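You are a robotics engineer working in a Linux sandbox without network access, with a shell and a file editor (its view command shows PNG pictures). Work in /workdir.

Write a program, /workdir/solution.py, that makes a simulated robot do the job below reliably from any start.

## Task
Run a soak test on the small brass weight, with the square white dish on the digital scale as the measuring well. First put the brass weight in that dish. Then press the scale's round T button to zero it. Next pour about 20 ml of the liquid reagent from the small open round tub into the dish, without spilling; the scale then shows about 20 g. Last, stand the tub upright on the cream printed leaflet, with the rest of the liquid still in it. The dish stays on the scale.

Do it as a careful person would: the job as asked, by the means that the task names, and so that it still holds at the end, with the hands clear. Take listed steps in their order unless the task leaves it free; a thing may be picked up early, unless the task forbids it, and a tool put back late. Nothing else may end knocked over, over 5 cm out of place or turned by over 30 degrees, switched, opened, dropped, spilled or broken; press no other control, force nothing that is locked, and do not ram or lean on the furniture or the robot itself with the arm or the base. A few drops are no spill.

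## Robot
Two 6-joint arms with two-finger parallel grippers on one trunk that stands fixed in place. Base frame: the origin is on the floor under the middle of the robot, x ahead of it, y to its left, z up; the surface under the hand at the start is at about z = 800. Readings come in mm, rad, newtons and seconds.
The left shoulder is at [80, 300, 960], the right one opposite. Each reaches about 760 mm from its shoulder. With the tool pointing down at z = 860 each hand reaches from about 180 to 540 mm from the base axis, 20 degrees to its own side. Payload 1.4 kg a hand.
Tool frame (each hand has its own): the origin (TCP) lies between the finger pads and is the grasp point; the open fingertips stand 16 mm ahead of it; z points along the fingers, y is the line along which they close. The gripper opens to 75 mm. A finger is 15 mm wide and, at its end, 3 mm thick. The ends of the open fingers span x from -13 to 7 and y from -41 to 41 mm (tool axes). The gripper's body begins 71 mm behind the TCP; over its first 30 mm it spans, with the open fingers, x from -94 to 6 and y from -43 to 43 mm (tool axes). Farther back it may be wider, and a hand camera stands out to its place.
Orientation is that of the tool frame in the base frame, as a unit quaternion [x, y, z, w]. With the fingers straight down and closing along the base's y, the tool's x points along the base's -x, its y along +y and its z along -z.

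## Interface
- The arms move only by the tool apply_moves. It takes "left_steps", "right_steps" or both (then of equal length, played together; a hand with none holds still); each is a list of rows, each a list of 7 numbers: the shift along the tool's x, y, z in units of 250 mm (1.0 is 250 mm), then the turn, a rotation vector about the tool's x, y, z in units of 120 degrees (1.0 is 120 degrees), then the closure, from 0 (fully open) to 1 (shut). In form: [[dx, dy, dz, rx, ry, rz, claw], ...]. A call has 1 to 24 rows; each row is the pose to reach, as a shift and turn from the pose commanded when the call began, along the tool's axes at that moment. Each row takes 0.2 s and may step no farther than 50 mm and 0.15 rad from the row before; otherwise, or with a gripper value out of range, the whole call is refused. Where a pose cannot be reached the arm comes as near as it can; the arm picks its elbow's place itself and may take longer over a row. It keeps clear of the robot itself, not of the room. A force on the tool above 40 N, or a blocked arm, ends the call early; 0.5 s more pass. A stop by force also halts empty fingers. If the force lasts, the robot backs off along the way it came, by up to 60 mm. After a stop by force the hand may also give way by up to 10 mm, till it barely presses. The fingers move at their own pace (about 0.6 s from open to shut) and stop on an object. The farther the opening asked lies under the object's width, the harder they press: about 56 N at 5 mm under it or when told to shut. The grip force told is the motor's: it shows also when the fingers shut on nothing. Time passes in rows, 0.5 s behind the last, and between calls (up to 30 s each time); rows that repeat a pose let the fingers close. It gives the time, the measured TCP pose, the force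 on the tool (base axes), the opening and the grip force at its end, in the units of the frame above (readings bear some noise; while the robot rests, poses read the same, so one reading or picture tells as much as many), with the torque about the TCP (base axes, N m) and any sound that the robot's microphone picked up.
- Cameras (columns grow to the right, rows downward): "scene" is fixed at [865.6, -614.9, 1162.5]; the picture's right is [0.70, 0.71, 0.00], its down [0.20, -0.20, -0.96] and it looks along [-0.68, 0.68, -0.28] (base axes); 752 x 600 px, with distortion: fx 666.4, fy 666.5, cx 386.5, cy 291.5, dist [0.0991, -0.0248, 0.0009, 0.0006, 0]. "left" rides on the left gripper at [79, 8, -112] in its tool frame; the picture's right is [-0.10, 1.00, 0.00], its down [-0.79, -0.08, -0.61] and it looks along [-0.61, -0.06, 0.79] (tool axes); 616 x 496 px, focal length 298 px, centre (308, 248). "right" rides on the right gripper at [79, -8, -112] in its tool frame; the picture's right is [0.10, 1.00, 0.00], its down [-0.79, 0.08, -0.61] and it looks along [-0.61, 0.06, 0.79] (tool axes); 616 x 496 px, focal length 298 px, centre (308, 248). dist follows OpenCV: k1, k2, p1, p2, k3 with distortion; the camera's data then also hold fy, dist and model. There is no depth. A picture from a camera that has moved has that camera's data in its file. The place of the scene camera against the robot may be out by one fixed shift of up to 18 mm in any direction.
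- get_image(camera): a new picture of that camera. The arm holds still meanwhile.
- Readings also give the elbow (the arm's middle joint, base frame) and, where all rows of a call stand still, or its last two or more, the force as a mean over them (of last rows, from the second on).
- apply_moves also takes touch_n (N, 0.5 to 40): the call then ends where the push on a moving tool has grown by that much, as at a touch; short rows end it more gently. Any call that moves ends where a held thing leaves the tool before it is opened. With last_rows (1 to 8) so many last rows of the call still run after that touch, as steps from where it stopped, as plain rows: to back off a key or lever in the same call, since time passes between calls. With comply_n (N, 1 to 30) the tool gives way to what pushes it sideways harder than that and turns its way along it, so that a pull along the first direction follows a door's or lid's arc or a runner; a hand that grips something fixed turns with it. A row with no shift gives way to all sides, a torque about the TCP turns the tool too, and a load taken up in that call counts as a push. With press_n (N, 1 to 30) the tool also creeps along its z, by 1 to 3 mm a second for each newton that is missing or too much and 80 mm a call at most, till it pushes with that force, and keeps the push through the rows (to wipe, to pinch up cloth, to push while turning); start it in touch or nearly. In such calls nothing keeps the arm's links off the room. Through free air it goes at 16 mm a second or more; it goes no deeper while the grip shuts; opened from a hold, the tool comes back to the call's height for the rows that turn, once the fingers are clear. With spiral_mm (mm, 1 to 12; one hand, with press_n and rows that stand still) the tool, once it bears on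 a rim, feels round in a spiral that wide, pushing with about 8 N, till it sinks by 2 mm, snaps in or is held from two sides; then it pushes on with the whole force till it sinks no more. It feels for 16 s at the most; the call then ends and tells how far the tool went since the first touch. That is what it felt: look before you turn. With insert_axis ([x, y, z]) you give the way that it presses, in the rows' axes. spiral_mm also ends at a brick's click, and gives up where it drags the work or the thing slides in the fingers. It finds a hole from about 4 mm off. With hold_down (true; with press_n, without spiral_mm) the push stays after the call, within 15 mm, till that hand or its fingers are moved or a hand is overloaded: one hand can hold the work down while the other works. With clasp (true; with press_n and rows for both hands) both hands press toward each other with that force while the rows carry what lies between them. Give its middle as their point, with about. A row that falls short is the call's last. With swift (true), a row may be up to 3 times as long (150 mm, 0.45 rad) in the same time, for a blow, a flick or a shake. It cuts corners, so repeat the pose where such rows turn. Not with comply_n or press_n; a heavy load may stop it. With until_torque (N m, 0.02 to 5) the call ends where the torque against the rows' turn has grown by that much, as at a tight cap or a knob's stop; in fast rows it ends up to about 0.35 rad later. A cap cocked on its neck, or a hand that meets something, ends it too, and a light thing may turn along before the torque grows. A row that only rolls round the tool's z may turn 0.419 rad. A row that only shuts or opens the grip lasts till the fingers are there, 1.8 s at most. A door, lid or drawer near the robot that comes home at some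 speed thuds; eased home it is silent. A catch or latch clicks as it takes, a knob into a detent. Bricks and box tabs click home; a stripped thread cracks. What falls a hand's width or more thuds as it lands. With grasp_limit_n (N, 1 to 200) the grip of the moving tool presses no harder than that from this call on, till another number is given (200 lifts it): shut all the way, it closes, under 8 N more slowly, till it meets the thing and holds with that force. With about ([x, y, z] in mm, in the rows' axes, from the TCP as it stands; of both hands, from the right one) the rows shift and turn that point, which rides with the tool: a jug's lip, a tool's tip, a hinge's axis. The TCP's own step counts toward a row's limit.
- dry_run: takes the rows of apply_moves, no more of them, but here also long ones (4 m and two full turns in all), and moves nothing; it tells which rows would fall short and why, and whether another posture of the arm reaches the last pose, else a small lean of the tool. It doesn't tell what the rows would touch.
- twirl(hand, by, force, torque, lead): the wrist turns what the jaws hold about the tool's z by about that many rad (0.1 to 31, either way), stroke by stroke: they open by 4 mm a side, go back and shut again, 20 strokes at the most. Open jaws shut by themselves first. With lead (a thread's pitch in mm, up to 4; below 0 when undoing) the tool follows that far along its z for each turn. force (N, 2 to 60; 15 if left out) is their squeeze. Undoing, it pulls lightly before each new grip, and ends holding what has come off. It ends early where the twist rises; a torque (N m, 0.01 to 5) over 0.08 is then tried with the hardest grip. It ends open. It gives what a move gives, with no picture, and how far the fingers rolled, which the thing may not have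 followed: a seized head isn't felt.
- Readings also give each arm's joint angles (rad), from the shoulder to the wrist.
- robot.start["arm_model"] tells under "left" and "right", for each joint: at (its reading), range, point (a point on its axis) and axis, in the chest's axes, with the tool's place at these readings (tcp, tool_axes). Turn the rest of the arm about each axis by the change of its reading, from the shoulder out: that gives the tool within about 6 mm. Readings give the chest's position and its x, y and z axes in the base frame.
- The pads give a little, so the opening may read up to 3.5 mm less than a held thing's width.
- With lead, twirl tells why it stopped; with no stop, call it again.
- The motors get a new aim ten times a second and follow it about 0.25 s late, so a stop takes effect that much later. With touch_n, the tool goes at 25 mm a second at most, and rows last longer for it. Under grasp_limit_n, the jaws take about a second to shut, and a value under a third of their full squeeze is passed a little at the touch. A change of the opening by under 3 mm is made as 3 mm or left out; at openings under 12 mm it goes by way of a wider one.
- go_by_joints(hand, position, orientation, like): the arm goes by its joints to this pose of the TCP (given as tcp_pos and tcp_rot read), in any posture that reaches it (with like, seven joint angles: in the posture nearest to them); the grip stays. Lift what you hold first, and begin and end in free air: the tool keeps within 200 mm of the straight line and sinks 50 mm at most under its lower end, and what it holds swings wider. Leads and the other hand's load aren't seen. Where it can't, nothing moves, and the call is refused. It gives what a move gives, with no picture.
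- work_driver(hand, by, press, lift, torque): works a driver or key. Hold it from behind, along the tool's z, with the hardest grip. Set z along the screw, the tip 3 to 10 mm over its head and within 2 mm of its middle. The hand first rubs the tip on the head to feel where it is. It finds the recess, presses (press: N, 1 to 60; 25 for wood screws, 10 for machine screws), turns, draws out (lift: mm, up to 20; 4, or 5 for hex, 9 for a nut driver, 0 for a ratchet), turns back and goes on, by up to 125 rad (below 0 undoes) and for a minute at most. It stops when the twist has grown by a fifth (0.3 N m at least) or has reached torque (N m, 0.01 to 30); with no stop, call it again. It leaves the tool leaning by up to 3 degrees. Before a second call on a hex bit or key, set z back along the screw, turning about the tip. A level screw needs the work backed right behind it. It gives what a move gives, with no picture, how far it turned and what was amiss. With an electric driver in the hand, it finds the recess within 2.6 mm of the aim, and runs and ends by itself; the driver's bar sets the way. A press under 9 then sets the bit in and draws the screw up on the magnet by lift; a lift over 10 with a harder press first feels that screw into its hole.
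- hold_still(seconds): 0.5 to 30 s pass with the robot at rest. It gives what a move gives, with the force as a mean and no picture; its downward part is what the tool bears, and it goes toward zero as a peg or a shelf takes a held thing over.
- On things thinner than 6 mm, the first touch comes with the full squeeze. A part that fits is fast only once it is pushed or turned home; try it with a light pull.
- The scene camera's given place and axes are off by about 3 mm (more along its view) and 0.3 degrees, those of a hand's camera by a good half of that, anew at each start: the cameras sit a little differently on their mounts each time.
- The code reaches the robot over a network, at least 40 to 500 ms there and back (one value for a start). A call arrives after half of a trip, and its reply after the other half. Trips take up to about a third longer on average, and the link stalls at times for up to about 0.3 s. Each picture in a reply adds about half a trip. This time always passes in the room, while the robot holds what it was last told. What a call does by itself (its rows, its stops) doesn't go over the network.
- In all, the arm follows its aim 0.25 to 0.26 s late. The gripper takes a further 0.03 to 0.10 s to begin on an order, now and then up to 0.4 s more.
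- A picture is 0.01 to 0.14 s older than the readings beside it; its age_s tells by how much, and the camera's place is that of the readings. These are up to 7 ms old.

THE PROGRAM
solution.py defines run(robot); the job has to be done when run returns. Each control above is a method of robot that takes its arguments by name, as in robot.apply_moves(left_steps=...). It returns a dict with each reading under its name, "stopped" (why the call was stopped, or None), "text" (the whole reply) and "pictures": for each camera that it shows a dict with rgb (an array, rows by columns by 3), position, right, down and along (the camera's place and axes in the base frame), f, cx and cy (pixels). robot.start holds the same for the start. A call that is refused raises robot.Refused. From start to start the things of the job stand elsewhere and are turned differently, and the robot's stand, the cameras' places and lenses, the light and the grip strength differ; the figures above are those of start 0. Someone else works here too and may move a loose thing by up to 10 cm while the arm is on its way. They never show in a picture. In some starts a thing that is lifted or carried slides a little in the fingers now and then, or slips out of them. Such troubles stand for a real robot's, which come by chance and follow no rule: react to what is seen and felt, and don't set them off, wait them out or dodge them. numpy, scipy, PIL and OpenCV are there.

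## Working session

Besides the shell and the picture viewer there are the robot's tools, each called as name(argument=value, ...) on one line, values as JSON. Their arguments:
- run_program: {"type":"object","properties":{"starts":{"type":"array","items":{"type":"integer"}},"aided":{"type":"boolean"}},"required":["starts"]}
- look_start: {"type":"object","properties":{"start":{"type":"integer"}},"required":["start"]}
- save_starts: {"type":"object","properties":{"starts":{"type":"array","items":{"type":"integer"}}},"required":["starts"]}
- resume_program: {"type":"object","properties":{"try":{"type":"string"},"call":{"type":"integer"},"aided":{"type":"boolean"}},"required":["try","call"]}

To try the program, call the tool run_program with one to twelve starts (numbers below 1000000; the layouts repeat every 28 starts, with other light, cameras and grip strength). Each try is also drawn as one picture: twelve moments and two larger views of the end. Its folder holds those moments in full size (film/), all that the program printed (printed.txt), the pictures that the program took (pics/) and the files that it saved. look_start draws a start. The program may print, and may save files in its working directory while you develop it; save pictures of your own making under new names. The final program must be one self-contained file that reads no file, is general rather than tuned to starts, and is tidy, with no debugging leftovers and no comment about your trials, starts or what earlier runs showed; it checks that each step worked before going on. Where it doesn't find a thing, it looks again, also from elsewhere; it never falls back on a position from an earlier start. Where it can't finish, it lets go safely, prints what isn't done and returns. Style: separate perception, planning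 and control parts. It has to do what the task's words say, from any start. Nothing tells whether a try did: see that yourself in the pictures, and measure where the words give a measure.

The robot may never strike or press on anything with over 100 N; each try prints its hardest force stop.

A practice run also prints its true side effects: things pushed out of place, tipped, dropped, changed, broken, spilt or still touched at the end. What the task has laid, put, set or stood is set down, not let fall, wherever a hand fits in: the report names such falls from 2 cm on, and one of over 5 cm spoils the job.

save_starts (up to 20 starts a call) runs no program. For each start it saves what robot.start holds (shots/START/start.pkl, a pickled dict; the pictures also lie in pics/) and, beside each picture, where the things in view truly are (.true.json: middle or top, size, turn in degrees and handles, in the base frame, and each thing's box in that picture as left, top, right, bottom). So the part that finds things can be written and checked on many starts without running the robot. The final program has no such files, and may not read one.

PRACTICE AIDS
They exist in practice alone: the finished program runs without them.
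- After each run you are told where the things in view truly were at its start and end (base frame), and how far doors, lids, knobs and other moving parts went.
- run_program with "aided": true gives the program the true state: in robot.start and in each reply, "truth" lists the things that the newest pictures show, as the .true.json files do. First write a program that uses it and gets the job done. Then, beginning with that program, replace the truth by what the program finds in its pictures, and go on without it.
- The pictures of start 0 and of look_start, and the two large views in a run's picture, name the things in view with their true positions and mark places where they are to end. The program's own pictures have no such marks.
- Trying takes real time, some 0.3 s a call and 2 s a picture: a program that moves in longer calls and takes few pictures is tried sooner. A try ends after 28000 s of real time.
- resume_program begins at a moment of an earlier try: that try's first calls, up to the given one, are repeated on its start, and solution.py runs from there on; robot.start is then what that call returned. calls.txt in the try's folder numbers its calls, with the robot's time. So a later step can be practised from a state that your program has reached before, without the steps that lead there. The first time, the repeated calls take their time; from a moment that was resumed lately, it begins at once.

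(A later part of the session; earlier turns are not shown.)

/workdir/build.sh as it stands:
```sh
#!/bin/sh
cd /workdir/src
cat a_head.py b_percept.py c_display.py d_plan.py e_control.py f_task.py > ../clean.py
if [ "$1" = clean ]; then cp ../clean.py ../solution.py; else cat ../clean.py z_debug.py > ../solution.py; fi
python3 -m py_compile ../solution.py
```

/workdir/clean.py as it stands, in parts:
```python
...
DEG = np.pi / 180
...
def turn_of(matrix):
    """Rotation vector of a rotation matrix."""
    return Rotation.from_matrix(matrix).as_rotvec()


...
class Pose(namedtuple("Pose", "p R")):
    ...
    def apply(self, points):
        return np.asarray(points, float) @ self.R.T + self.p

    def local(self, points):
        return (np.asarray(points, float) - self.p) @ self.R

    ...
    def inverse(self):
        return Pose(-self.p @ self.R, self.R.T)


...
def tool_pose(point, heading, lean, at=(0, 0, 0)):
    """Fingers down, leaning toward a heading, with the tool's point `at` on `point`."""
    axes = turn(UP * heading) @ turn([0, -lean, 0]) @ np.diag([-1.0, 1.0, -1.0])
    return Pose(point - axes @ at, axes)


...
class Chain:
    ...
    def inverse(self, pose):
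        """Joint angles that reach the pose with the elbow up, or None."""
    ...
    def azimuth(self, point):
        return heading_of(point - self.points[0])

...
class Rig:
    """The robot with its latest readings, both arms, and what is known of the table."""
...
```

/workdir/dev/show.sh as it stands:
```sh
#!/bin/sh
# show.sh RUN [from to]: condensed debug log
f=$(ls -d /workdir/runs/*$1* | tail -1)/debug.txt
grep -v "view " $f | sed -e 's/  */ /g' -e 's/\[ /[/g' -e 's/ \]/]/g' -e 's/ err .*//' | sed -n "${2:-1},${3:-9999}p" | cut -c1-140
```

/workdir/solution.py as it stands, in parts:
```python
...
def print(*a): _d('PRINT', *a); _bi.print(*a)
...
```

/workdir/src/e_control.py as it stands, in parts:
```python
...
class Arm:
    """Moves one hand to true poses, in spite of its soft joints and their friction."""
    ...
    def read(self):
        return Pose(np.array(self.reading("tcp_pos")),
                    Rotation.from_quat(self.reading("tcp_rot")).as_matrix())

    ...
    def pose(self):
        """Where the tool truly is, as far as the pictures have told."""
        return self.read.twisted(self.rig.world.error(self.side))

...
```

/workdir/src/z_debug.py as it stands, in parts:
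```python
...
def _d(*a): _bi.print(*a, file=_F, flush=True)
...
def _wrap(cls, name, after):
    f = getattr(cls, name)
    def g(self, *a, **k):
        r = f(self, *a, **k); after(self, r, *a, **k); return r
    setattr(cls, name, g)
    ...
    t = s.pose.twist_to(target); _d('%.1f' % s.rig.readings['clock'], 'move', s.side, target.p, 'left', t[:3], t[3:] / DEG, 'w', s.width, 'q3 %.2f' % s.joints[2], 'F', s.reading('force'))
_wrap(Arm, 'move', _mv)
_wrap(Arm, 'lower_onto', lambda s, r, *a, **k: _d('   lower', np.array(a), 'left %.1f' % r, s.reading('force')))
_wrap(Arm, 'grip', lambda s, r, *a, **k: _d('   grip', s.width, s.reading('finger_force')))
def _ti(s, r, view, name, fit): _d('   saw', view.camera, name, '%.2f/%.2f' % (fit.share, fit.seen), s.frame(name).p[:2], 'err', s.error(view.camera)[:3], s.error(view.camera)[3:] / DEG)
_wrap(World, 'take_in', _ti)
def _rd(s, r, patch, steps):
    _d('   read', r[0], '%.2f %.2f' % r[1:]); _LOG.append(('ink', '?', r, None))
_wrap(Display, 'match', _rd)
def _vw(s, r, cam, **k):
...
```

View /workdir/pics/m.png

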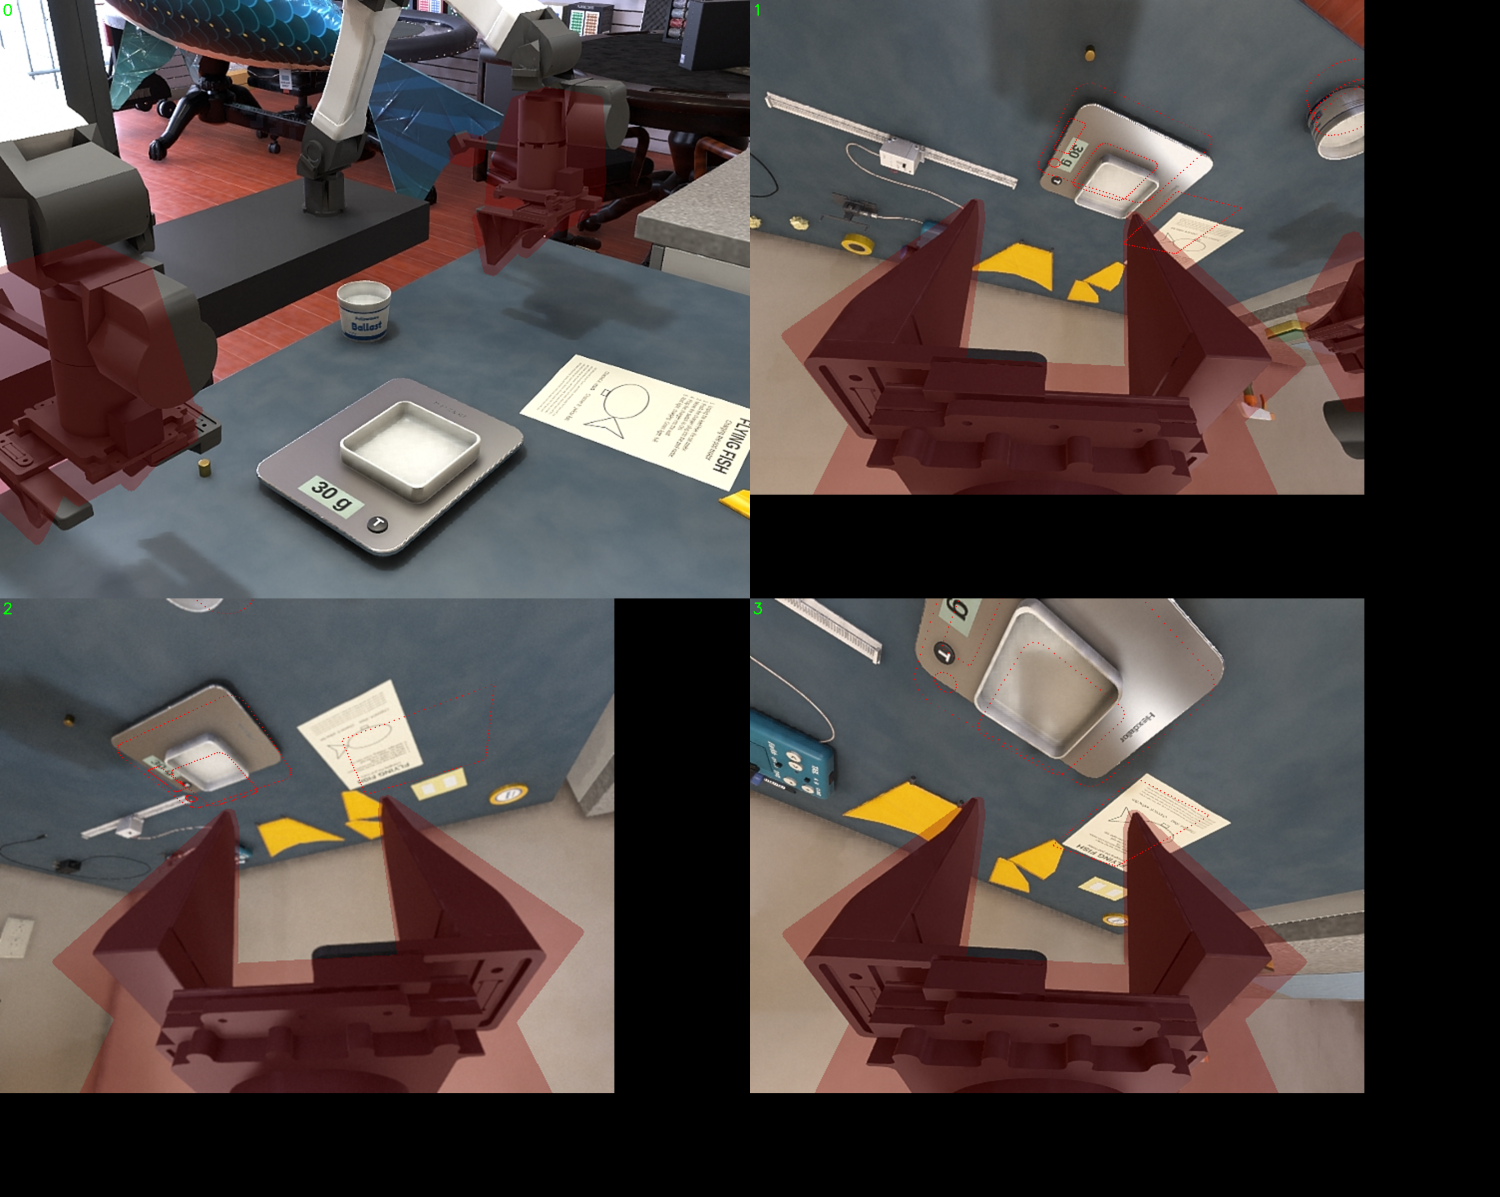

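View /workdir/runs/013_start201/film.png

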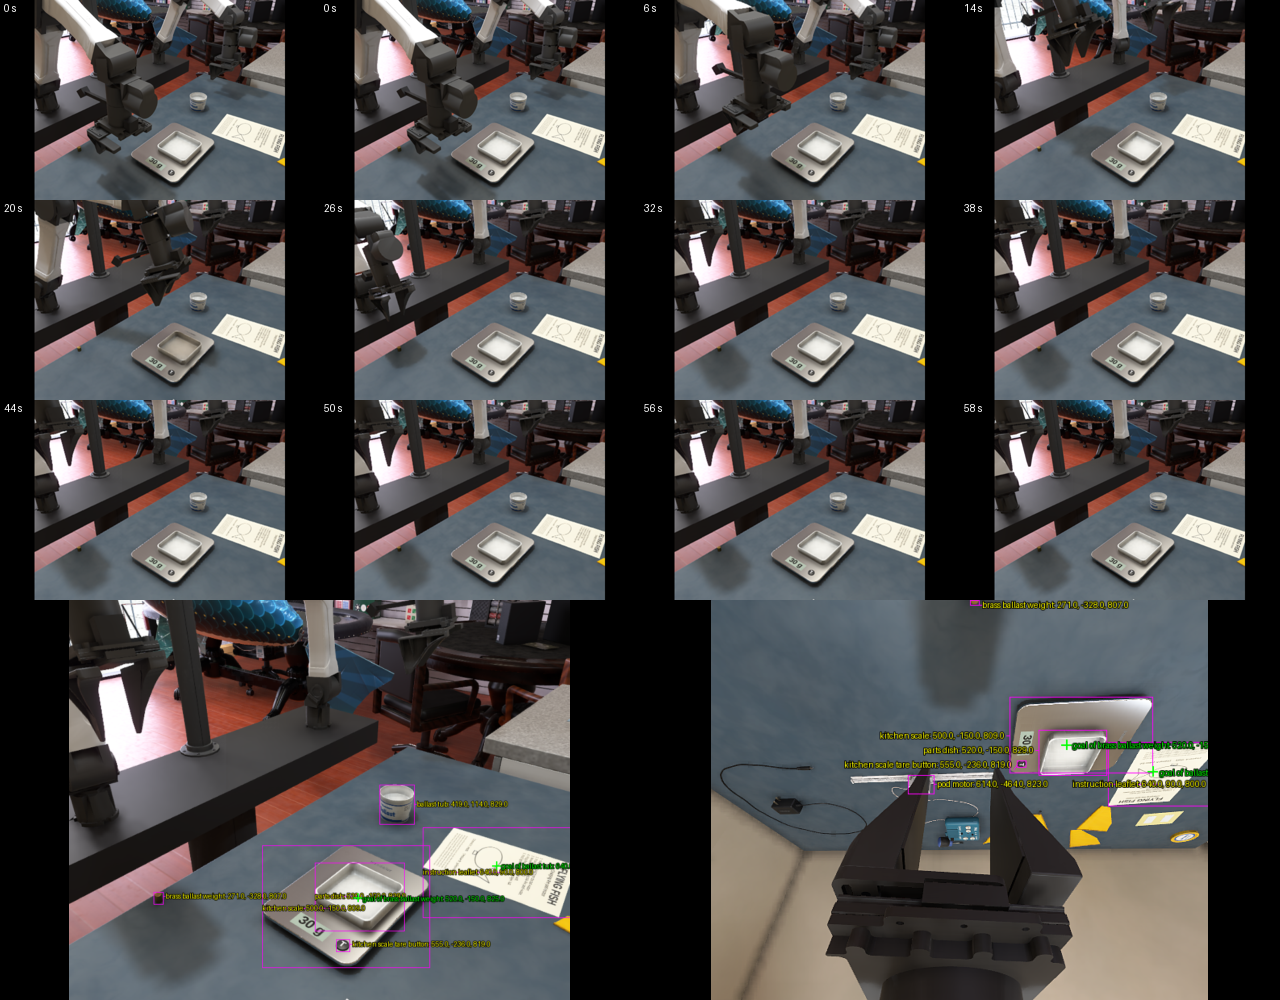

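```bash
cd /workdir; python3 - <<'E'
import re
p='src/z_debug.py'; s=open(p).read()
s=s.replace("_wrap(Arm, 'move', _mv)","""_wrap(Arm, 'move', _mv)
_om = Arm.move
def _move(s, target, *a, **k):
    try: return _om(s, target, *a, **k)
    except Setback:
        _d('   FAILED move', target.p, 'pose', s.pose.p, 'read', s.read.p, 'aim', s.aim.p, 'q', [round(float(q), 2) for q in s.joints], s.rig.readings['text'][:300].replace('\\n', ' | ')); raise
Arm.move = _move""")
open(p,'w').write(s)
E
./build.sh; dev/show.sh 013_start204 1 110 | cut -c1-120
```

```text
 saw scene scale 0.92/1.00 [503.9 -55.6]
 saw scene dish 0.99/1.00 [522.4 -54.9]
 saw scene leaflet 0.97/1.00 [642.4 182.7]
 saw scene tub 1.00/1.00 [315.3 135.3]
 saw scene weight 1.00/1.00 [306.6 -182.8]
5.6 move right [397.9 -299.5 950.] left [0.5 0. 0.8] [0. -0.1 0.] w 74.9 q3 1.43 F [-0.2, 0.9, -1.3]
7.3 move left [396.9 298.3 950.] left [2.1 0.3 1.5] [-0. -0.5 0.1] w 74.9 q3 1.44 F [0.2, -0.3, -2.0]
9.6 move right [335.9 -210.4 1090.] left [3.3 -0.2 -1.] [-0.2 -0.4 0.2] w 74.9 q3 1.43 F [1.0, -0.9, -2.9]
 saw right leaflet 0.73/0.69 [561.7 -14.3]
 saw right leaflet 0.71/0.71 [564.4 -17.2]
 saw right weight 1.00/1.00 [321.8 -187.8]
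16.0 move left [335.9 210.4 1090.] left [0.4 0.1 -3.6] [0.1 0.5 -0.3] w 74.9 q3 1.42 F [1.6, -0.4, -0.1]
 saw left leaflet 0.76/0.83 [508.5 -16.9]
 saw left dish 0.78/0.91 [533. -42.8]
 saw left leaflet 0.80/0.80 [518.1 -48.8]
 saw left weight 1.00/1.00 [330. -148.6]
22.0 move left [306.3 343.4 1050.] left [4.8 -9.8 0.4] [-0.5 -1.4 0.6] w 74.9 q3 1.54 F [-0.5, -1.1, 0.2]
24.7 move right [476. -64.1 994.9] left [-0.1 2.4 6.9] [0.6 -0.2 -0.1] w 74.9 q3 0.79 F [-6.6, -3.1, -3.7]
28.6 move right [479.4 -115.4 981.5] left [-5.1 -0.9 -3.] [-0. 0.3 0.] w 74.9 q3 1.19 F [5.4, 1.9, 1.5]
 saw right dish 0.75/1.00 [529.9 -44.2]
32.8 move right [308.7 -152.3 929.4] left [-1.7 0.2 -1.2] [-0.5 -0. -0.5] w 74.9 q3 2.10 F [2.8, 0.5, 1.5]
 saw right weight 1.00/1.00 [305.1 -163.9]
 weight hand right 20.0
37.4 move right [300.3 -166.6 861.2] left [1.3 -2. -0.4] [0.1 -0.1 -0.2] w 40.0 q3 2.32 F [-1.9, 1.2, 3.0]
 saw right weight 1.00/1.00 [303.6 -164.5]
39.1 move right [298.9 -167.2 830.2] left [-0.5 1. -0.2] [-0.1 -0.1 0.3] w 40.0 q3 2.41 F [-0.2, 1.7, 3.4]
 saw right weight 1.00/1.00 [302.7 -164.1]
40.5 move right [297.9 -166.8 826.2] left [0.4 -0.3 0.] [0.1 -0.2 -0.1] w 40.0 q3 2.42 F [-0.9, -2.0, 1.9]
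42.6 move right [297.5 -166.5 808.4] left [-0.3 0.1 -9.5] [0.2 0.2 0.] w 39.8 q3 2.44 F [-1.4, -1.8, 14.5]
 lower [9.7 8.] left 1.5 [1.3, -0.5, 6.2]
 saw right weight 1.00/1.00 [301.1 -164.2]
 grip 9.6 24.0
49.4 move right [299.9 -169.2 839.2] left [0.9 -1.5 2.4] [-0.4 -0.5 -0.2] w 9.6 q3 2.40 F [0.7, 0.9, -1.8]
51.0 move right [299. -167.8 866.8] left [1. 0.1 1.5] [0.1 0. 0.1] w 9.6 q3 2.33 F [0.5, 0.0, -2.4]
55.5 move right [515.6 -50.4 873.2] left [-0.1 -1. -3.3] [-0.5 0.4 -0.3] w 9.6 q3 0.98 F [-6.2, -3.2, -0.9]
 saw scene scale 0.94/0.61 [507.8 -44.3]
 saw scene dish 0.88/0.62 [527.4 -43.7]
58.8 move right [515.6 -50.2 849.2] left [0.5 -0.3 0.5] [-0. -0.3 0.2] w 9.6 q3 1.04 F [0.7, 0.1, 2.2]
61.1 move right [515.1 -50. 828.2] left [-1.2 -0.9 -14.3] [-0.1 0.3 0.1] w 9.6 q3 1.06 F [-2.4, -1.9, 8.1]
 lower [10.5] left 4.3 [-2.3, -1.1, 2.1]
63.6 move right [516.1 -49.2 845.4] left [-0.5 -0.2 0.9] [0.1 -0.2 -0.] w 9.6 q3 1.04 F [-0.6, 0.3, 0.9]
67.0 move right [503.2 -56.5 886.6] left [3.8 0.9 10.3] [0.5 -1. 0.] w 23.7 q3 1.07 F [4.9, 1.2, 0.3]
68.1 move right [499.4 -57.4 886.3] left [-2. -0.6 -6.2] [-0.2 0.7 0.] w 23.7 q3 1.02 F [-4.3, -2.8, -3.7]
69.4 move right [500.2 -44.4 929.4] left [-1.4 -0. -3.5] [-0.2 0.4 -0.1] w 23.7 q3 0.91 F [0.0, -2.5, -2.8]
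 saw right weight 1.00/1.00 [528.5 -49.1]
74.2 move right [450.5 -67.8 994.9] left [0.2 -0.4 4.3] [0.3 -0.2 0.1] w 0.0 q3 1.05 F [6.6, 2.7, 2.3]
78.2 move right [470. -93.3 994.9] left [-2. 0.1 -4.9] [-0.2 0.5 0.2] w 0.0 q3 0.87 F [-1.2, 0.1, -0.4]
 saw right dish 0.79/1.00 [528.4 -43.6]
 saw scene scale 0.91/0.69 [509. -44.2]
 saw scene dish 0.87/0.89 [529.6 -46.4]
 saw scene tub 1.00/1.00 [322.5 147.2]
84.1 move right [451.6 -67.6 994.9] left [1.9 2.7 5.1] [0.2 -0.7 -0.2] w 0.0 q3 1.06 F [5.5, 2.1, 1.3]
 saw right tub 0.75/0.35 [322.5 147.5]
87.8 move right [471.2 -92.8 994.9] left [-0.3 -1.9 -4.3] [-0.3 0.8 0.3] w 0.0 q3 0.90 F [0.1, 0.0, -0.1]
 saw right dish 0.84/1.00 [529.6 -45.8]
PRINT Trying to zero the scale: the right camera does not find the scale.
92.9 move right [306.3 -343.4 1050.] left [0.1 -1.3 -0.3] [-0.2 -0.6 -0.4] w 0.0 q3 1.52 F [1.8, 0.5, -2.4]
 saw scene scale 0.98/0.94 [508.9 -43.5]
 saw scene dish 0.99/1.00 [529.6 -45.8]
 saw scene tub 1.00/1.00 [322.3 147.8]
98.6 move right [451.5 -66.9 994.9] left [0. 2. -0.4] [-0.4 0.3 0.4] w 0.0 q3 1.06 F [-5.1, -2.5, -2.8]
 saw right tub 0.73/0.31 [322.2 147.8]
102.4 move right [471. -92.5 994.9] left [-1. -2.2 -0.3] [0.4 0.1 -0.3] w 0.0 q3 0.87 F [-6.4, -1.7, -3.0]
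 saw right dish 0.88/1.00 [529.5 -45.8]
 saw scene scale 0.96/0.64 [508.8 -43.4]
 saw scene dish 0.87/0.88 [529.5 -45.7]
 saw scene tub 1.00/1.00 [322.2 147.9]
107.3 move right [451.5 -67. 994.9] left [0.1 1.1 3.8] [0.2 -0.7 -0.1] w 0.0 q3 1.04 F [9.0, 4.6, 3.5]
 saw right tub 0.77/0.37 [322.1 148.]
110.9 move right [470.9 -92.4 994.9] left [0.5 -0.1 -4.5] [-0.2 0.6 -0.1] w 0.0 q3 0.91 F [-6.3, -2.7, -3.1]
 saw right dish 0.88/1.00 [529.3 -45.6]
PRINT Trying to zero the scale: the right camera does not find the scale.
115.9 move right [306.3 -343.4 1050.] left [-1.9 -0.7 -1.8] [0.1 0.5 -0.3] w 0.0 q3 1.52 F [2.1, -0.1, 1.8]
 saw scene scale 0.98/0.94 [508.6 -43.2]
 saw scene dish 0.97/1.00 [529.3 -45.6]
 saw scene tub 1.00/1.00 [322. 148.]
121.4 move right [451.3 -66.7 994.9] left [1. 3.3 1.4] [0.1 -0.4 0.8] w 0.0 q3 1.06 F [-3.7, -2.7, -1.8]
 saw right tub 0.74/0.33 [321.8 148.1]
125.0 move right [470.6 -92.2 994.9] left [-0.6 -3.4 -1.6] [-0. 0.1 -0.4] w 0.0 q3 0.90 F [-2.7, -0.1, -0.4]
 saw right dish 0.89/1.00 [529.1 -45.5]
 saw scene scale 0.96/0.65 [508.4 -43.1]
 saw scene dish 0.87/0.89 [529. -45.4]
 saw scene tub 1.00/1.00 [321.7 148.1]
130.1 move right [451.1 -66.7 994.9] left [1.4 2.3 4.3] [0.2 -0.6 -0.2] w 0.0 q3 1.08 F [6.1, 2.4, 2.5]
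 saw right tub 0.76/0.38 [321.6 148.2]
133.8 move right [470.5 -92.2 994.9] left [-0.5 -0. -2.2] [-0.1 0.4 0.3] w 0.0 q3 0.92 F [-8.3, -2.8, -3.9]
 saw right dish 0.91/1.00 [528.9 -45.4]
PRINT Trying to zero the scale: the right camera does not find the scale.
138.9 move right [306.3 -343.4 1050.] left [-1.8 0.7 -3.5] [0. 0.7 -0.4] w 0.0 q3 1.52 F [3.2, 0.2, 2.4]
 saw scene scale 0.98/0.94 [508.2 -42.9]
 saw scene dish 0.96/1.00 [528.9 -45.3]
 saw scene tub 1.00/1.00 [321.5 148.2]
144.5 move right [450.9 -66.5 994.9] left [2.3 1.7 2.7] [0.4 -0.4 0.8] w 0.0 q3 1.07 F [-5.9, -4.3, -3.9]
 saw right tub 0.75/0.33 [321.4 148.3]
148.2 move right [470.3 -91.9 994.9] left [1.2 -3.3 -0.8] [-0.1 0.4 -0.7] w 0.0 q3 0.93 F [-5.3, -1.8, -2.7]
 saw right dish 0.90/1.00 [528.8 -45.3]
 saw scene scale 0.96/0.63 [508.1 -42.9]
 saw scene dish 0.87/0.88 [528.7 -45.2]
 saw scene tub 1.00/1.00 [321.3 148.3]
153.2 move right [450.8 -66.5 994.9] left [-0.8 1.6 5.7] [0.2 -0.8 0.] w 0.0 q3 1.07 F [-1.3, -2.2, -2.3]
 saw right tub 0.78/0.35 [321.3 148.4]
157.3 move right [470.2 -92. 994.9] left [0.8 -0.3 -3.6] [-0. 0.7 0.5] w 0.0 q3 0.94 F [-6.7, -1.1, -2.7]
 saw right dish 0.93/1.00 [528.7 -45.2]
PRINT Trying to zero the scale: the right camera does not find the scale.
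162.6 move right [306.3 -343.4 1050.] left [-3.2 -0.1 -6.7] [-0.4 0.4 -0.6] w 0.0 q3 1.50 F [4.0, -0.1, 3.5]
 saw scene scale 0.98/0.94 [507.9 -42.7]
 saw scene dish 0.97/1.00 [528.6 -45.1]
 saw scene tub 1.00/1.00 [321.2 148.4]
168.2 move right [450.6 -66.4 994.9] left [2.8 2.2 2.5] [0.2 -0.5 0.4] w 0.0 q3 1.09 F [-5.8, -3.3, -1.5]
 saw right tub 0.77/0.37 [321.1 148.4]
```

run_program(starts=[201])

```text
start 201: the program ran to its end; ended at 56 s after 37 calls; force stops 0; side effects: none; picture: runs/014_start201/film.png
truly, at the start (base frame, mm): brass ballast weight middle [271.0, -328.0, 807.0], turned 39.0 degrees; parts dish middle [520.0, -150.0, 829.0], turned 0.0 degrees; kitchen scale tare button middle [555.0, -236.0, 819.0], slid to -0.0 (shut 0.0, open 2.0); ballast tub middle [419.0, 114.0, 829.0], turned -8.0 degrees; instruction leaflet middle [640.0, 90.0, 800.0], its own corners [[528.0, 154.0, 800.0], [543.0, 4.0, 800.0], [752.0, 26.0, 800.0], [737.0, 176.0, 800.0]], 100% lying open; kitchen scale middle [500.0, -150.0, 809.0], turned 0.0 degrees; toothed track middle [610.0, -465.0, 802.0], slid to -0.0 (shut -130.0, open 140.0); tail lead middle [734.0, -446.0, 804.0]; sponge middle [740.0, 560.0, 876.0]; sticky tab middle [827.0, 222.0, 801.0], turned 8.0 degrees
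truly, at the end (base frame, mm): brass ballast weight middle [271.0, -328.0, 807.0], turned 39.0 degrees; parts dish middle [520.0, -150.0, 829.0], turned 0.0 degrees; kitchen scale tare button middle [555.0, -236.0, 819.0], slid to -0.0 (shut 0.0, open 2.0); ballast tub middle [419.0, 114.0, 829.0], turned -8.0 degrees; instruction leaflet middle [640.0, 90.0, 800.0], its own corners [[528.0, 154.0, 800.0], [543.0, 4.0, 800.0], [752.0, 26.0, 800.0], [737.0, 176.0, 800.0]], 100% lying open; kitchen scale middle [500.0, -150.0, 809.0], turned 0.0 degrees; pod motor middle [614.0, -464.0, 823.0], turned 0.0 degrees
truly, parts that move: kitchen scale tare button slides from 0 (shut) to 2 (open) mm: -0 at the start, -0 to -0 on the way, -0 at the end; toothed track slides from -130 (shut) to 140 (open) mm: -0 at the start, -0 to -0 on the way, -0 at the end; tail left key slides from 0 (shut) to 2 (open) mm: -0 at the start, -0 to -0 on the way, -0 at the end; tail right key slides from 0 (shut) to 2 (open) mm: -0 at the start, -0 to -0 on the way, -0 at the end
Trying to put the weight in the dish: the right hand has not got where it was sent.
Trying to put the weight in the dish: the right hand has not got where it was sent.
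Trying to put the weight in the dish: the right hand has not got where it was sent.
Trying to put the weight in the dish: the right hand has not got where it was sent.
Trying to put the weight in the dish: the right hand has not got where it was sent.
Trying to put the weight in the dish: the right hand has not got where it was sent.
Trying to put the weight in the dish: the right hand has not got where it was sent.
Trying to put the weight in the dish: the right hand has not got where it was sent.
Trying to put the weight in the dish: the right hand has not got where it was sent.
Trying to put the weight in the dish: the right hand has not got where it was sent.
Trying to put the weight in the dish: the right hand has not got where it was sent.
Trying to put the weight in the dish: the right hand has not got where it was sent.
Trying to clear the hands: the right hand has not got where it was sent.
Trying to clear the hands: the right hand has not got where it was sent.
Trying to clear the hands: the right hand has not got where it was sent.
Trying to clear the hands: the right hand has not got where it was sent.
Trying to clear the hands: the right hand has not got where it was sent.
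Trying to clear the hands: the right hand has not got where it was sent.
Trying to clear the hands: the right hand has not got where it was sent.
Trying to clear the hands: the right hand has not got where it was sent.
Trying to clear the hands: the right hand has not got where it was sent.
Trying to clear the hands: the right hand has not got where it was sent.
Trying to clear the hands: the right hand has not got where it was sent.
Trying to clear the hands: the right hand has not got where it was sent.
Not done: put the weight in the dish; zero the scale; pour 20 g into the dish; stand the tub on the leaflet; clear the hands.
```

```bash
cd /workdir; grep FAILED runs/014_start201/debug.txt | head -5 | cut -c1-700; python3 dev/lg.py 013_start204 0 1 2 3
```

```text
   FAILED move [ 266.  -329.4  861.6] pose [ 251.8 -316.7  926.4] read [ 257.7 -314.9  925.1] aim [ 271.1 -329.1  854.9] q [-0.1, -0.53, 2.44, 0.8, 1.54, 0.02] clock: 26.4 | left_tcp_pos: [304.4, 345.0, 1046.9] | left_tcp_rot: [-0.089, 0.992, 0.007, 0.093] | left_force: [0.0, -0.7, 1.3] | left_ft_torque: [-0.01, 0.0, 0.01] | left_width: 75.0 | left_finger_force: 0.1 | left_joint angles: [-0.185, -0.061, 0.0, 1.6, 1.415, 1.566, -0.005] | left_elbow: [64.0, 301.0, 1224.1] | r
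   FAILED move [ 306.4 -343.6 1050. ] pose [ 276.5 -342.1 1097.6] read [ 282.6 -341.4 1095.5] aim [ 318.1 -356.3 1023.1] q [-0.21, -0.2, 1.53, 1.49, 1.52, -0.05] clock: 28.8 | left_tcp_pos: [304.3, 345.0, 1046.8] | left_tcp_rot: [-0.089, 0.992, 0.007, 0.093] | left_force: [-0.7, -0.6, 0.6] | left_ft_torque: [0.01, 0.0, 0.02] | left_width: 75.0 | left_finger_force: 0.1 | left_joint angles: [-0.185, -0.061, 0.0, 1.6, 1.415, 1.566, -0.005] | left_elbow: [64.0, 301.0, 1224.1] | r
   FAILED move [ 306.4 -343.6 1050. ] pose [ 277.2 -335.6 1097.5] read [ 283.2 -334.6 1095.4] aim [ 319.2 -349.6 1023.1] q [-0.18, -0.2, 1.53, 1.49, 1.53, -0.02] clock: 30.0 | left_tcp_pos: [304.3, 345.0, 1046.8] | left_tcp_rot: [-0.089, 0.992, 0.007, 0.093] | left_force: [0.3, -0.4, 1.7] | left_ft_torque: [0.01, -0.03, 0.01] | left_width: 75.0 | left_finger_force: 0.0 | left_joint angles: [-0.185, -0.061, 0.0, 1.6, 1.415, 1.566, -0.005] | left_elbow: [64.0, 301.0, 1224.1] | 
   FAILED move [ 306.4 -343.6 1050. ] pose [ 277.6 -337.9 1097.3] read [ 283.6 -337.  1095.1] aim [ 318.4 -354.3 1023.1] q [-0.18, -0.2, 1.52, 1.49, 1.54, -0.02] clock: 31.2 | left_tcp_pos: [304.3, 345.0, 1046.8] | left_tcp_rot: [-0.089, 0.992, 0.007, 0.093] | left_force: [-0.8, -0.6, 0.5] | left_ft_torque: [0.0, 0.0, 0.01] | left_width: 75.0 | left_finger_force: 0.0 | left_joint angles: [-0.185, -0.061, 0.0, 1.6, 1.415, 1.566, -0.005] | left_elbow: [64.0, 301.0, 1224.1] | ri
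   FAILED move [ 306.4 -343.6 1050. ] pose [ 277.3 -340.3 1097.4] read [ 283.3 -339.4 1095.2] aim [ 318.3 -355.3 1023.1] q [-0.19, -0.2, 1.52, 1.49, 1.54, -0.02] clock: 32.5 | left_tcp_pos: [304.3, 344.9, 1046.6] | left_tcp_rot: [-0.089, 0.992, 0.007, 0.093] | left_force: [0.6, -0.8, 2.0] | left_ft_torque: [-0.05, -0.02, 0.05] | left_width: 75.0 | left_finger_force: 0.0 | left_joint angles: [-0.185, -0.061, 0.0, 1.6, 1.415, 1.566, -0.005] | left_elbow: [64.0, 301.0, 1224.1]
```

View /workdir/pics/m.png

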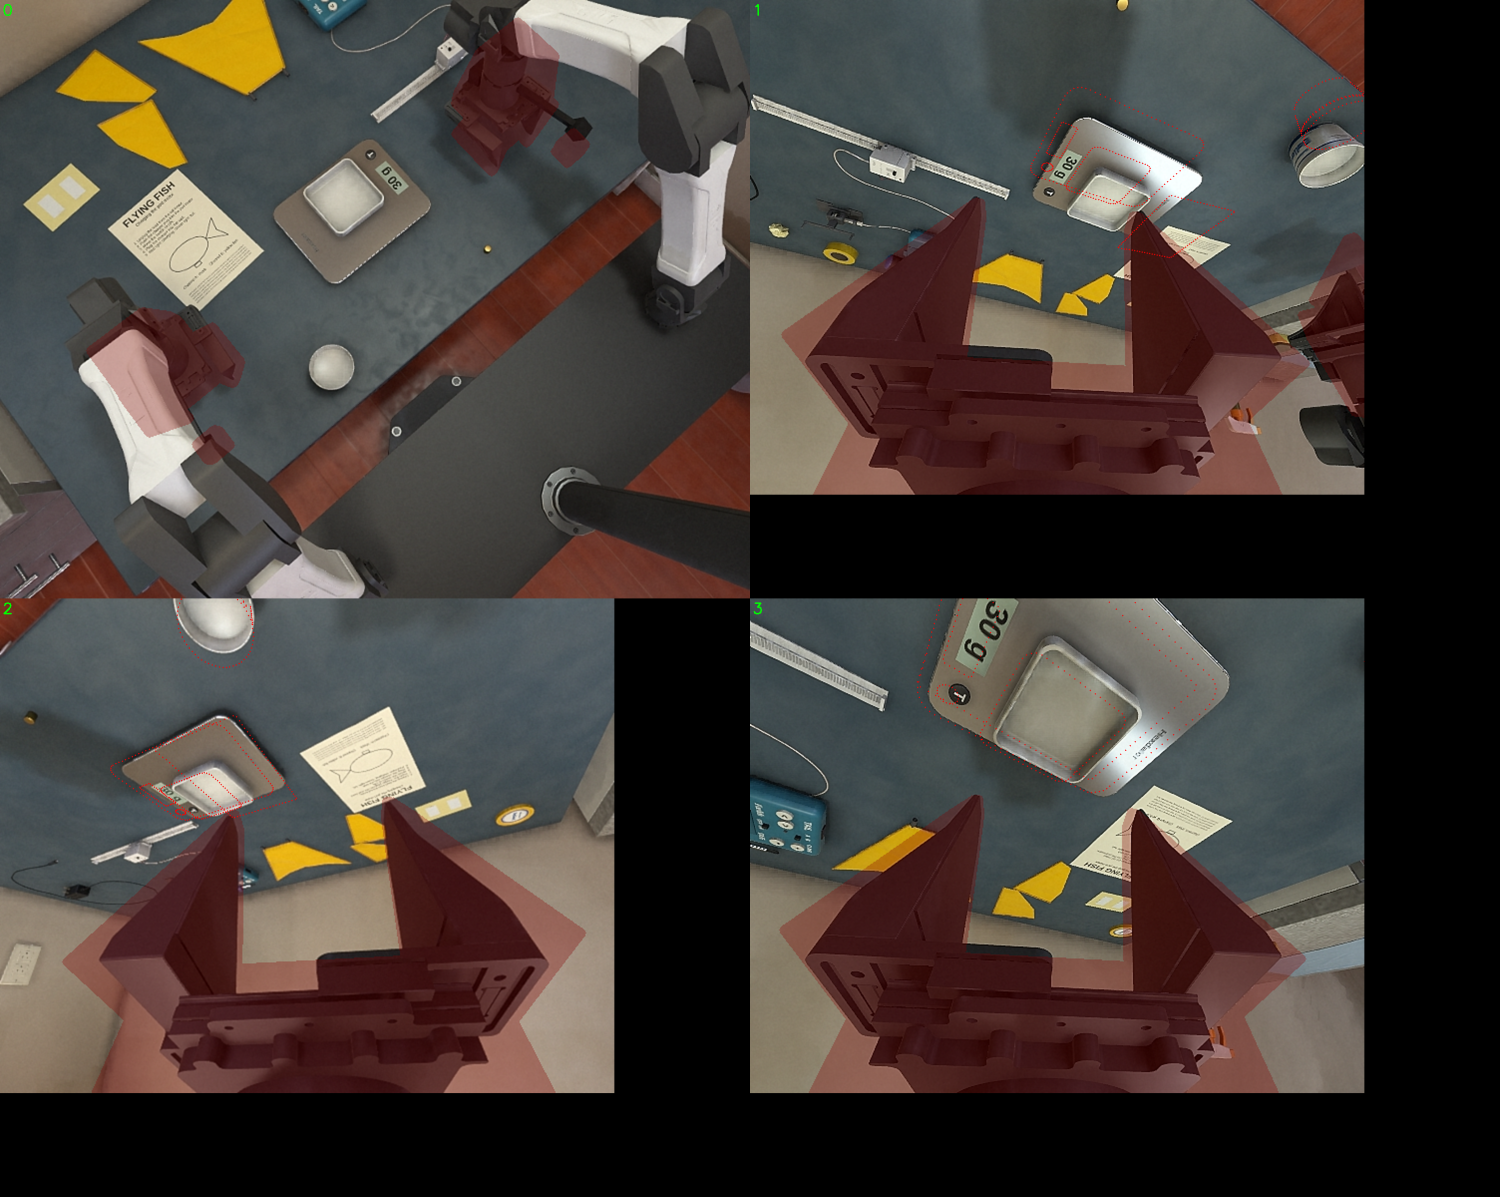

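```bash
cd /workdir; cat clean.py > solution.py; cat >> solution.py <<'E'

def run(robot):
    rig = Rig(robot); arm = rig.arms["right"]
    f = open("probe.txt", "w")
    def dry(pose, arm=arm):
        row = [*(arm.aim.local(pose.p) / 250).tolist(), *(turn_of(arm.aim.R.T @ pose.R) / (120 * DEG)).tolist(), 0.5]
        r = robot.dry_run(**{arm.side + "_steps": [row]})
        return r
    r = dry(tool_pose(np.array([268., -329, 861]), -0.1, 15 * DEG)); print({k: v for k, v in r.items() if k != "pictures"})
    r = dry(tool_pose(np.array([368., -329, 861]), -0.1, 15 * DEG)); print({k: v for k, v in r.items() if k != "pictures"})
    for y in (-330, -220, -120):
      for z in (817, 862):
        for lean, swing in ((15, 0), (15, 40), (15, 80), (30, 0), (30, 60), (55, 0)):
            if lean == 55: zz = z + 15
            else: zz = z
            lo, hi = 190., 420.
            why = ""
            for _ in range(6):
                x = (lo + hi) / 2
                p = np.array([x, y, zz]); pose = tool_pose(p, arm.chain.azimuth(p) + swing * DEG, lean * DEG)
                t = dry(pose)["text"]
                if "short" in t and "no row" not in t.lower() and "none" not in t.lower(): lo = x; why = t
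                else: hi = x
            p = np.array([hi, y, zz]); pose = tool_pose(p, arm.chain.azimuth(p) + swing * DEG, lean * DEG)
            print(y, zz, lean, swing, "%.0f" % hi, "cam", pose.apply([79, -8, -112]).round(), "ik", arm.chain.inverse(pose) is not None, why[:260].replace("\n", " | "), file=f, flush=True)
E
```

```text
(no output)
```

run_program(starts=[201])

```text
start 201: the program ran to its end; ended at 59 s after 218 calls; force stops 0; side effects: none; picture: runs/015_start201/film.png
truly, at the start (base frame, mm): brass ballast weight middle [271.0, -328.0, 807.0], turned 39.0 degrees; parts dish middle [520.0, -150.0, 829.0], turned 0.0 degrees; kitchen scale tare button middle [555.0, -236.0, 819.0], slid to -0.0 (shut 0.0, open 2.0); ballast tub middle [419.0, 114.0, 829.0], turned -8.0 degrees; instruction leaflet middle [640.0, 90.0, 800.0], its own corners [[528.0, 154.0, 800.0], [543.0, 4.0, 800.0], [752.0, 26.0, 800.0], [737.0, 176.0, 800.0]], 100% lying open; kitchen scale middle [500.0, -150.0, 809.0], turned 0.0 degrees; toothed track middle [610.0, -465.0, 802.0], slid to -0.0 (shut -130.0, open 140.0); tail lead middle [734.0, -446.0, 804.0]; sponge middle [740.0, 560.0, 876.0]; sticky tab middle [827.0, 222.0, 801.0], turned 8.0 degrees
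truly, at the end (base frame, mm): brass ballast weight middle [271.0, -328.0, 807.0], turned 39.0 degrees; parts dish middle [520.0, -150.0, 829.0], turned 0.0 degrees; kitchen scale tare button middle [555.0, -236.0, 819.0], slid to -0.0 (shut 0.0, open 2.0); ballast tub middle [419.0, 114.0, 829.0], turned -8.0 degrees; instruction leaflet middle [640.0, 90.0, 800.0], its own corners [[528.0, 154.0, 800.0], [543.0, 4.0, 800.0], [752.0, 26.0, 800.0], [737.0, 176.0, 800.0]], 100% lying open; kitchen scale middle [500.0, -150.0, 809.0], turned 0.0 degrees; toothed track middle [610.0, -465.0, 802.0], slid to -0.0 (shut -130.0, open 140.0); tail lead middle [734.0, -446.0, 804.0]; sponge middle [740.0, 560.0, 876.0]; sticky tab middle [827.0, 222.0, 801.0], turned 8.0 degrees
truly, parts that move: kitchen scale tare button slides from 0 (shut) to 2 (open) mm: -0 at the start, -0 to -0 on the way, -0 at the end; toothed track slides from -130 (shut) to 140 (open) mm: -0 at the start, -0 to -0 on the way, -0 at the end
{'stopped': None, 'text': 'every row is in reach', 'every row is in reach': ''}
{'stopped': None, 'text': 'every row is in reach', 'every row is in reach': ''}
```

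```bash
cd /workdir; cut -c1-330 runs/015_start201/probe.txt
```

```text
-330 817 15 0 233 cam [ 128. -320.  905.] ik True right hand would fall short: row 1 (row 1: the arm would meet the robot's body; short by 7.0 mm and 0.017 rad; no clear posture reaches the last pose from here; it does with the tool turned by [-0.244, 0.052, -0.07] rad about the base axes)
-330 817 15 40 208 cam [ 119. -387.  905.] ik True right hand would fall short: row 1 (row 1: the arm would meet the robot's body; short by 4.0 mm and 0.017 rad; no clear posture reaches the last pose from here; it does with the tool turned by [-0.122, 0.227, 0.0] rad about the base axes)
-330 817 15 80 222 cam [ 193. -431.  905.] ik True right hand would fall short: row 1 (row 1: the arm would meet the robot's body; short by 5.0 mm and 0.035 rad; no clear posture reaches the last pose from here; it does with the tool turned by [-0.105, 0.227, 0.052] rad about the base axes)
-330 817 30 0 251 cam [ 127. -319.  874.] ik True right hand would fall short: row 1 (row 1: the arm would meet the robot's body; short by 5.0 mm and 0.017 rad; no clear posture reaches the last pose from here; it does with the tool turned by [-0.227, 0.035, -0.122] rad about the base axes)
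-330 817 30 60 230 cam [ 156. -430.  874.] ik True right hand would fall short: row 1 (row 1: the arm would meet the robot's body; short by 3.0 mm and 0.017 rad; no clear posture reaches the last pose from here; it does with the tool turned by [-0.192, 0.175, 0.0] rad about the base axes)
-330 832 55 0 323 cam [ 186. -323.  832.] ik False right hand would fall short: row 1 (row 1: the arm would meet the robot's body; short by 7.0 mm and 0.07 rad; no clear posture reaches the last pose from here; it does with the tool turned by [0.035, 0.262, 0.0] rad about the base axes)
-330 862 15 0 255 cam [ 149. -322.  950.] ik True right hand would fall short: row 1 (row 1: the arm would meet the robot's body; short by 5.0 mm and 0.017 rad; no clear posture reaches the last pose from here; it does with the tool turned by [-0.14, 0.209, -0.052] rad about the base axes)
-330 862 15 40 194 cam [ 104. -386.  950.] ik True 
-330 862 15 80 204 cam [ 173. -431.  950.] ik True right hand would fall short: row 1 (row 1: the arm would meet the robot's body; short by 4.0 mm and 0.017 rad; no clear posture reaches the last pose from here; it does with the tool turned by [-0.209, 0.471, 0.105] rad about the base axes)
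-330 862 30 0 265 cam [ 141. -320.  919.] ik True right hand would fall short: row 1 (row 1: the arm would meet the robot's body; short by 5.0 mm and 0.017 rad; no clear posture reaches the last pose from here; it does with the tool turned by [-0.14, 0.209, -0.087] rad about the base axes)
-330 862 30 60 197 cam [ 119. -427.  919.] ik True right hand would fall short: row 1 (row 1: the arm would meet the robot's body; short by 5.0 mm and 0.017 rad; no clear posture reaches the last pose from here; it does with the tool turned by [0.314, 0.332, 0.262] rad about the base axes)
-330 877 55 0 262 cam [ 125. -318.  877.] ik False right hand would fall short: row 1 (row 1: the arm would meet the robot's body; short by 6.0 mm and 0.035 rad; no clear posture reaches the last pose from here; it does with the tool turned by [-0.157, 0.017, -0.209] rad about the base axes)
-220 817 15 0 219 cam [ 128. -275.  905.] ik True right hand would fall short: row 1 (row 1: the arm would meet the robot's body; short by 8.0 mm and 0.017 rad; no clear posture reaches the last pose from here; it does with the tool turned by [-0.227, -0.122, -0.07] rad about the base axes)
-220 817 15 40 222 cam [ 187. -320.  905.] ik True right hand would fall short: row 1 (row 1: the arm would meet the robot's body; short by 5.0 mm and 0.035 rad; no clear posture reaches the last pose from here; it does with the tool turned by [-0.244, 0.105, 0.0] rad about the base axes)
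-220 817 15 80 222 cam [ 260. -319.  905.] ik True right hand would fall short: row 1 (row 1: the arm would meet the robot's body; short by 5.0 mm and 0.052 rad; no clear posture reaches the last pose from here; it does with the tool turned by [-0.07, 0.244, 0.07] rad about the base axes)
-220 817 30 0 240 cam [ 130. -278.  874.] ik True right hand would fall short: row 1 (row 1: the arm would meet the robot's body; short by 5.0 mm and 0.017 rad; no clear posture reaches the last pose from here; it does with the tool turned by [-0.227, 0.105, -0.087] rad about the base axes)
-220 817 30 60 226 cam [ 225. -345.  874.] ik True right hand would fall short: row 1 (row 1: the arm would meet the robot's body; short by 5.0 mm and 0.035 rad; no clear posture reaches the last pose from here; it does with the tool turned by [-0.175, 0.175, 0.087] rad about the base axes)
-220 832 55 0 319 cam [ 191. -268.  832.] ik False right hand would fall short: row 1 (row 1: the arm would meet the robot's body; short by 5.0 mm and 0.035 rad; no clear posture reaches the last pose from here; it does with the tool turned by [-0.07, 0.244, 0.0] rad about the base axes)
-220 862 15 0 240 cam [ 147. -270.  950.] ik True right hand would fall short: row 1 (row 1: the arm would meet the robot's body; short by 6.0 mm and 0.017 rad; no clear posture reaches the last pose from here; it does with the tool turned by [-0.227, -0.105, -0.07] rad about the base axes)
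-220 862 15 40 204 cam [ 174. -321.  950.] ik True right hand would fall short: row 1 (row 1: the arm would meet the robot's body; short by 4.0 mm and 0.017 rad; no clear posture reaches the last pose from here; it does with the tool turned by [-0.227, 0.471, 0.105] rad about the base axes)
-220 862 15 80 208 cam [ 249. -317.  950.] ik True right hand would fall short: row 1 (row 1: the arm would meet the robot's body; short by 3.0 mm and 0.035 rad; no clear posture reaches the last pose from here; it does with the tool turned by [-0.471, 0.209, 0.105] rad about the base axes)
-220 862 30 0 255 cam [ 143. -275.  919.] ik True right hand would fall short: row 1 (row 1: the arm would meet the robot's body; short by 3.0 mm and 0.017 rad; no clear posture reaches the last pose from here; it does with the tool turned by [-0.209, -0.087, -0.14] rad about the base axes)
-220 862 30 60 208 cam [ 213. -345.  919.] ik True right hand would fall short: row 1 (row 1: the arm would meet the robot's body; short by 3.0 mm and 0.017 rad; no clear posture reaches the last pose from here; it does with the tool turned by [-0.367, 0.332, 0.192] rad about the base axes)
-220 877 55 0 251 cam [ 128. -280.  877.] ik False right hand would fall short: row 1 (row 1: the arm would meet the robot's body; short by 5.0 mm and 0.035 rad; no clear posture reaches the last pose from here; it does with the tool turned by [0.017, 0.209, 0.157] rad about the base axes)
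-120 817 15 0 219 cam [ 155. -204.  905.] ik True right hand would fall short: row 1 (row 1: the arm would meet the robot's body; short by 7.0 mm and 0.017 rad; no clear posture reaches the last pose from here; it does with the tool turned by [-0.192, 0.175, 0.0] rad about the base axes)
-120 817 15 40 222 cam [ 227. -226.  905.] ik True right hand would fall short: row 1 (row 1: the arm would meet the robot's body; short by 6.0 mm and 0.035 rad; no clear posture reaches the last pose from here; it does with the tool turned by [-0.175, 0.175, 0.052] rad about the base axes)
-120 817 15 80 226 cam [ 296. -199.  905.] ik True right hand would fall short: row 1 (row 1: the arm would meet the robot's body; short by 5.0 mm and 0.035 rad; no clear posture reaches the last pose from here; it does with the tool turned by [-0.157, 0.192, 0.07] rad about the base axes)
-120 817 30 0 230 cam [ 150. -216.  874.] ik True right hand would fall short: row 1 (row 1: the arm would meet the robot's body; short by 5.0 mm and 0.017 rad; no clear posture reaches the last pose from here; it does with the tool turned by [-0.192, 0.175, 0.0] rad about the base axes)
-120 817 30 60 219 cam [ 266. -235.  874.] ik True right hand would fall short: row 1 (row 1: the arm would meet the robot's body; short by 3.0 mm and 0.035 rad; no clear posture reaches the last pose from here; it does with the tool turned by [-0.227, 0.087, 0.087] rad about the base axes)
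-120 832 55 0 294 cam [ 191. -210.  832.] ik True right hand would fall short: row 1 (row 1: the arm would meet the robot's body; short by 5.0 mm and 0.035 rad; no clear posture reaches the last pose from here; it does with the tool turned by [-0.157, 0.209, 0.0] rad about the base axes)
-120 862 15 0 201 cam [ 142. -208.  950.] ik True right hand would fall short: row 1 (row 1: the arm would meet the robot's body; short by 6.0 mm and 0.017 rad; no clear posture reaches the last pose from here; it does with the tool turned by [-0.07, 0.506, 0.105] rad about the base axes)
-120 862 15 40 208 cam [ 217. -225.  950.] ik True right hand would fall short: row 1 (row 1: the arm would meet the robot's body; short by 4.0 mm and 0.017 rad; no clear posture reaches the last pose from here; it does with the tool turned by [-0.384, 0.349, 0.105] rad about the base axes)
-120 862 15 80 201 cam [ 277. -193.  950.] ik True right hand would fall short: row 1 (row 1: the arm would meet the robot's body; short by 8.0 mm and 0.07 rad; no clear posture reaches the last pose from here; it does with the tool turned by [-0.506, 0.017, 0.087] rad about the base axes)
-120 862 30 0 201 cam [ 131. -223.  919.] ik True right hand would fall short: row 1 (row 1: the arm would meet the robot's body; short by 6.0 mm and 0.017 rad; no clear posture reaches the last pose from here; it does with the tool turned by [0.279, 0.367, 0.262] rad about the base axes)
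-120 862 30 60 208 cam [ 259. -234.  919.] ik True right hand would fall short: row 1 (row 1: the arm would meet the robot's body; short by 3.0 mm and 0.017 rad; no clear posture reaches the last pose from here; it does with the tool turned by [-0.087, 0.209, 0.14] rad about the base axes)
-120 877 55 0 201 cam [ 123. -233.  877.] ik False right hand would fall short: row 1 (row 1: the arm would meet the robot's body; short by 7.0 mm and 0.035 rad; no clear posture reaches the last pose from here; it does with the tool turned by [-0.209, 0.157, 0.0] rad about the base axes)
```

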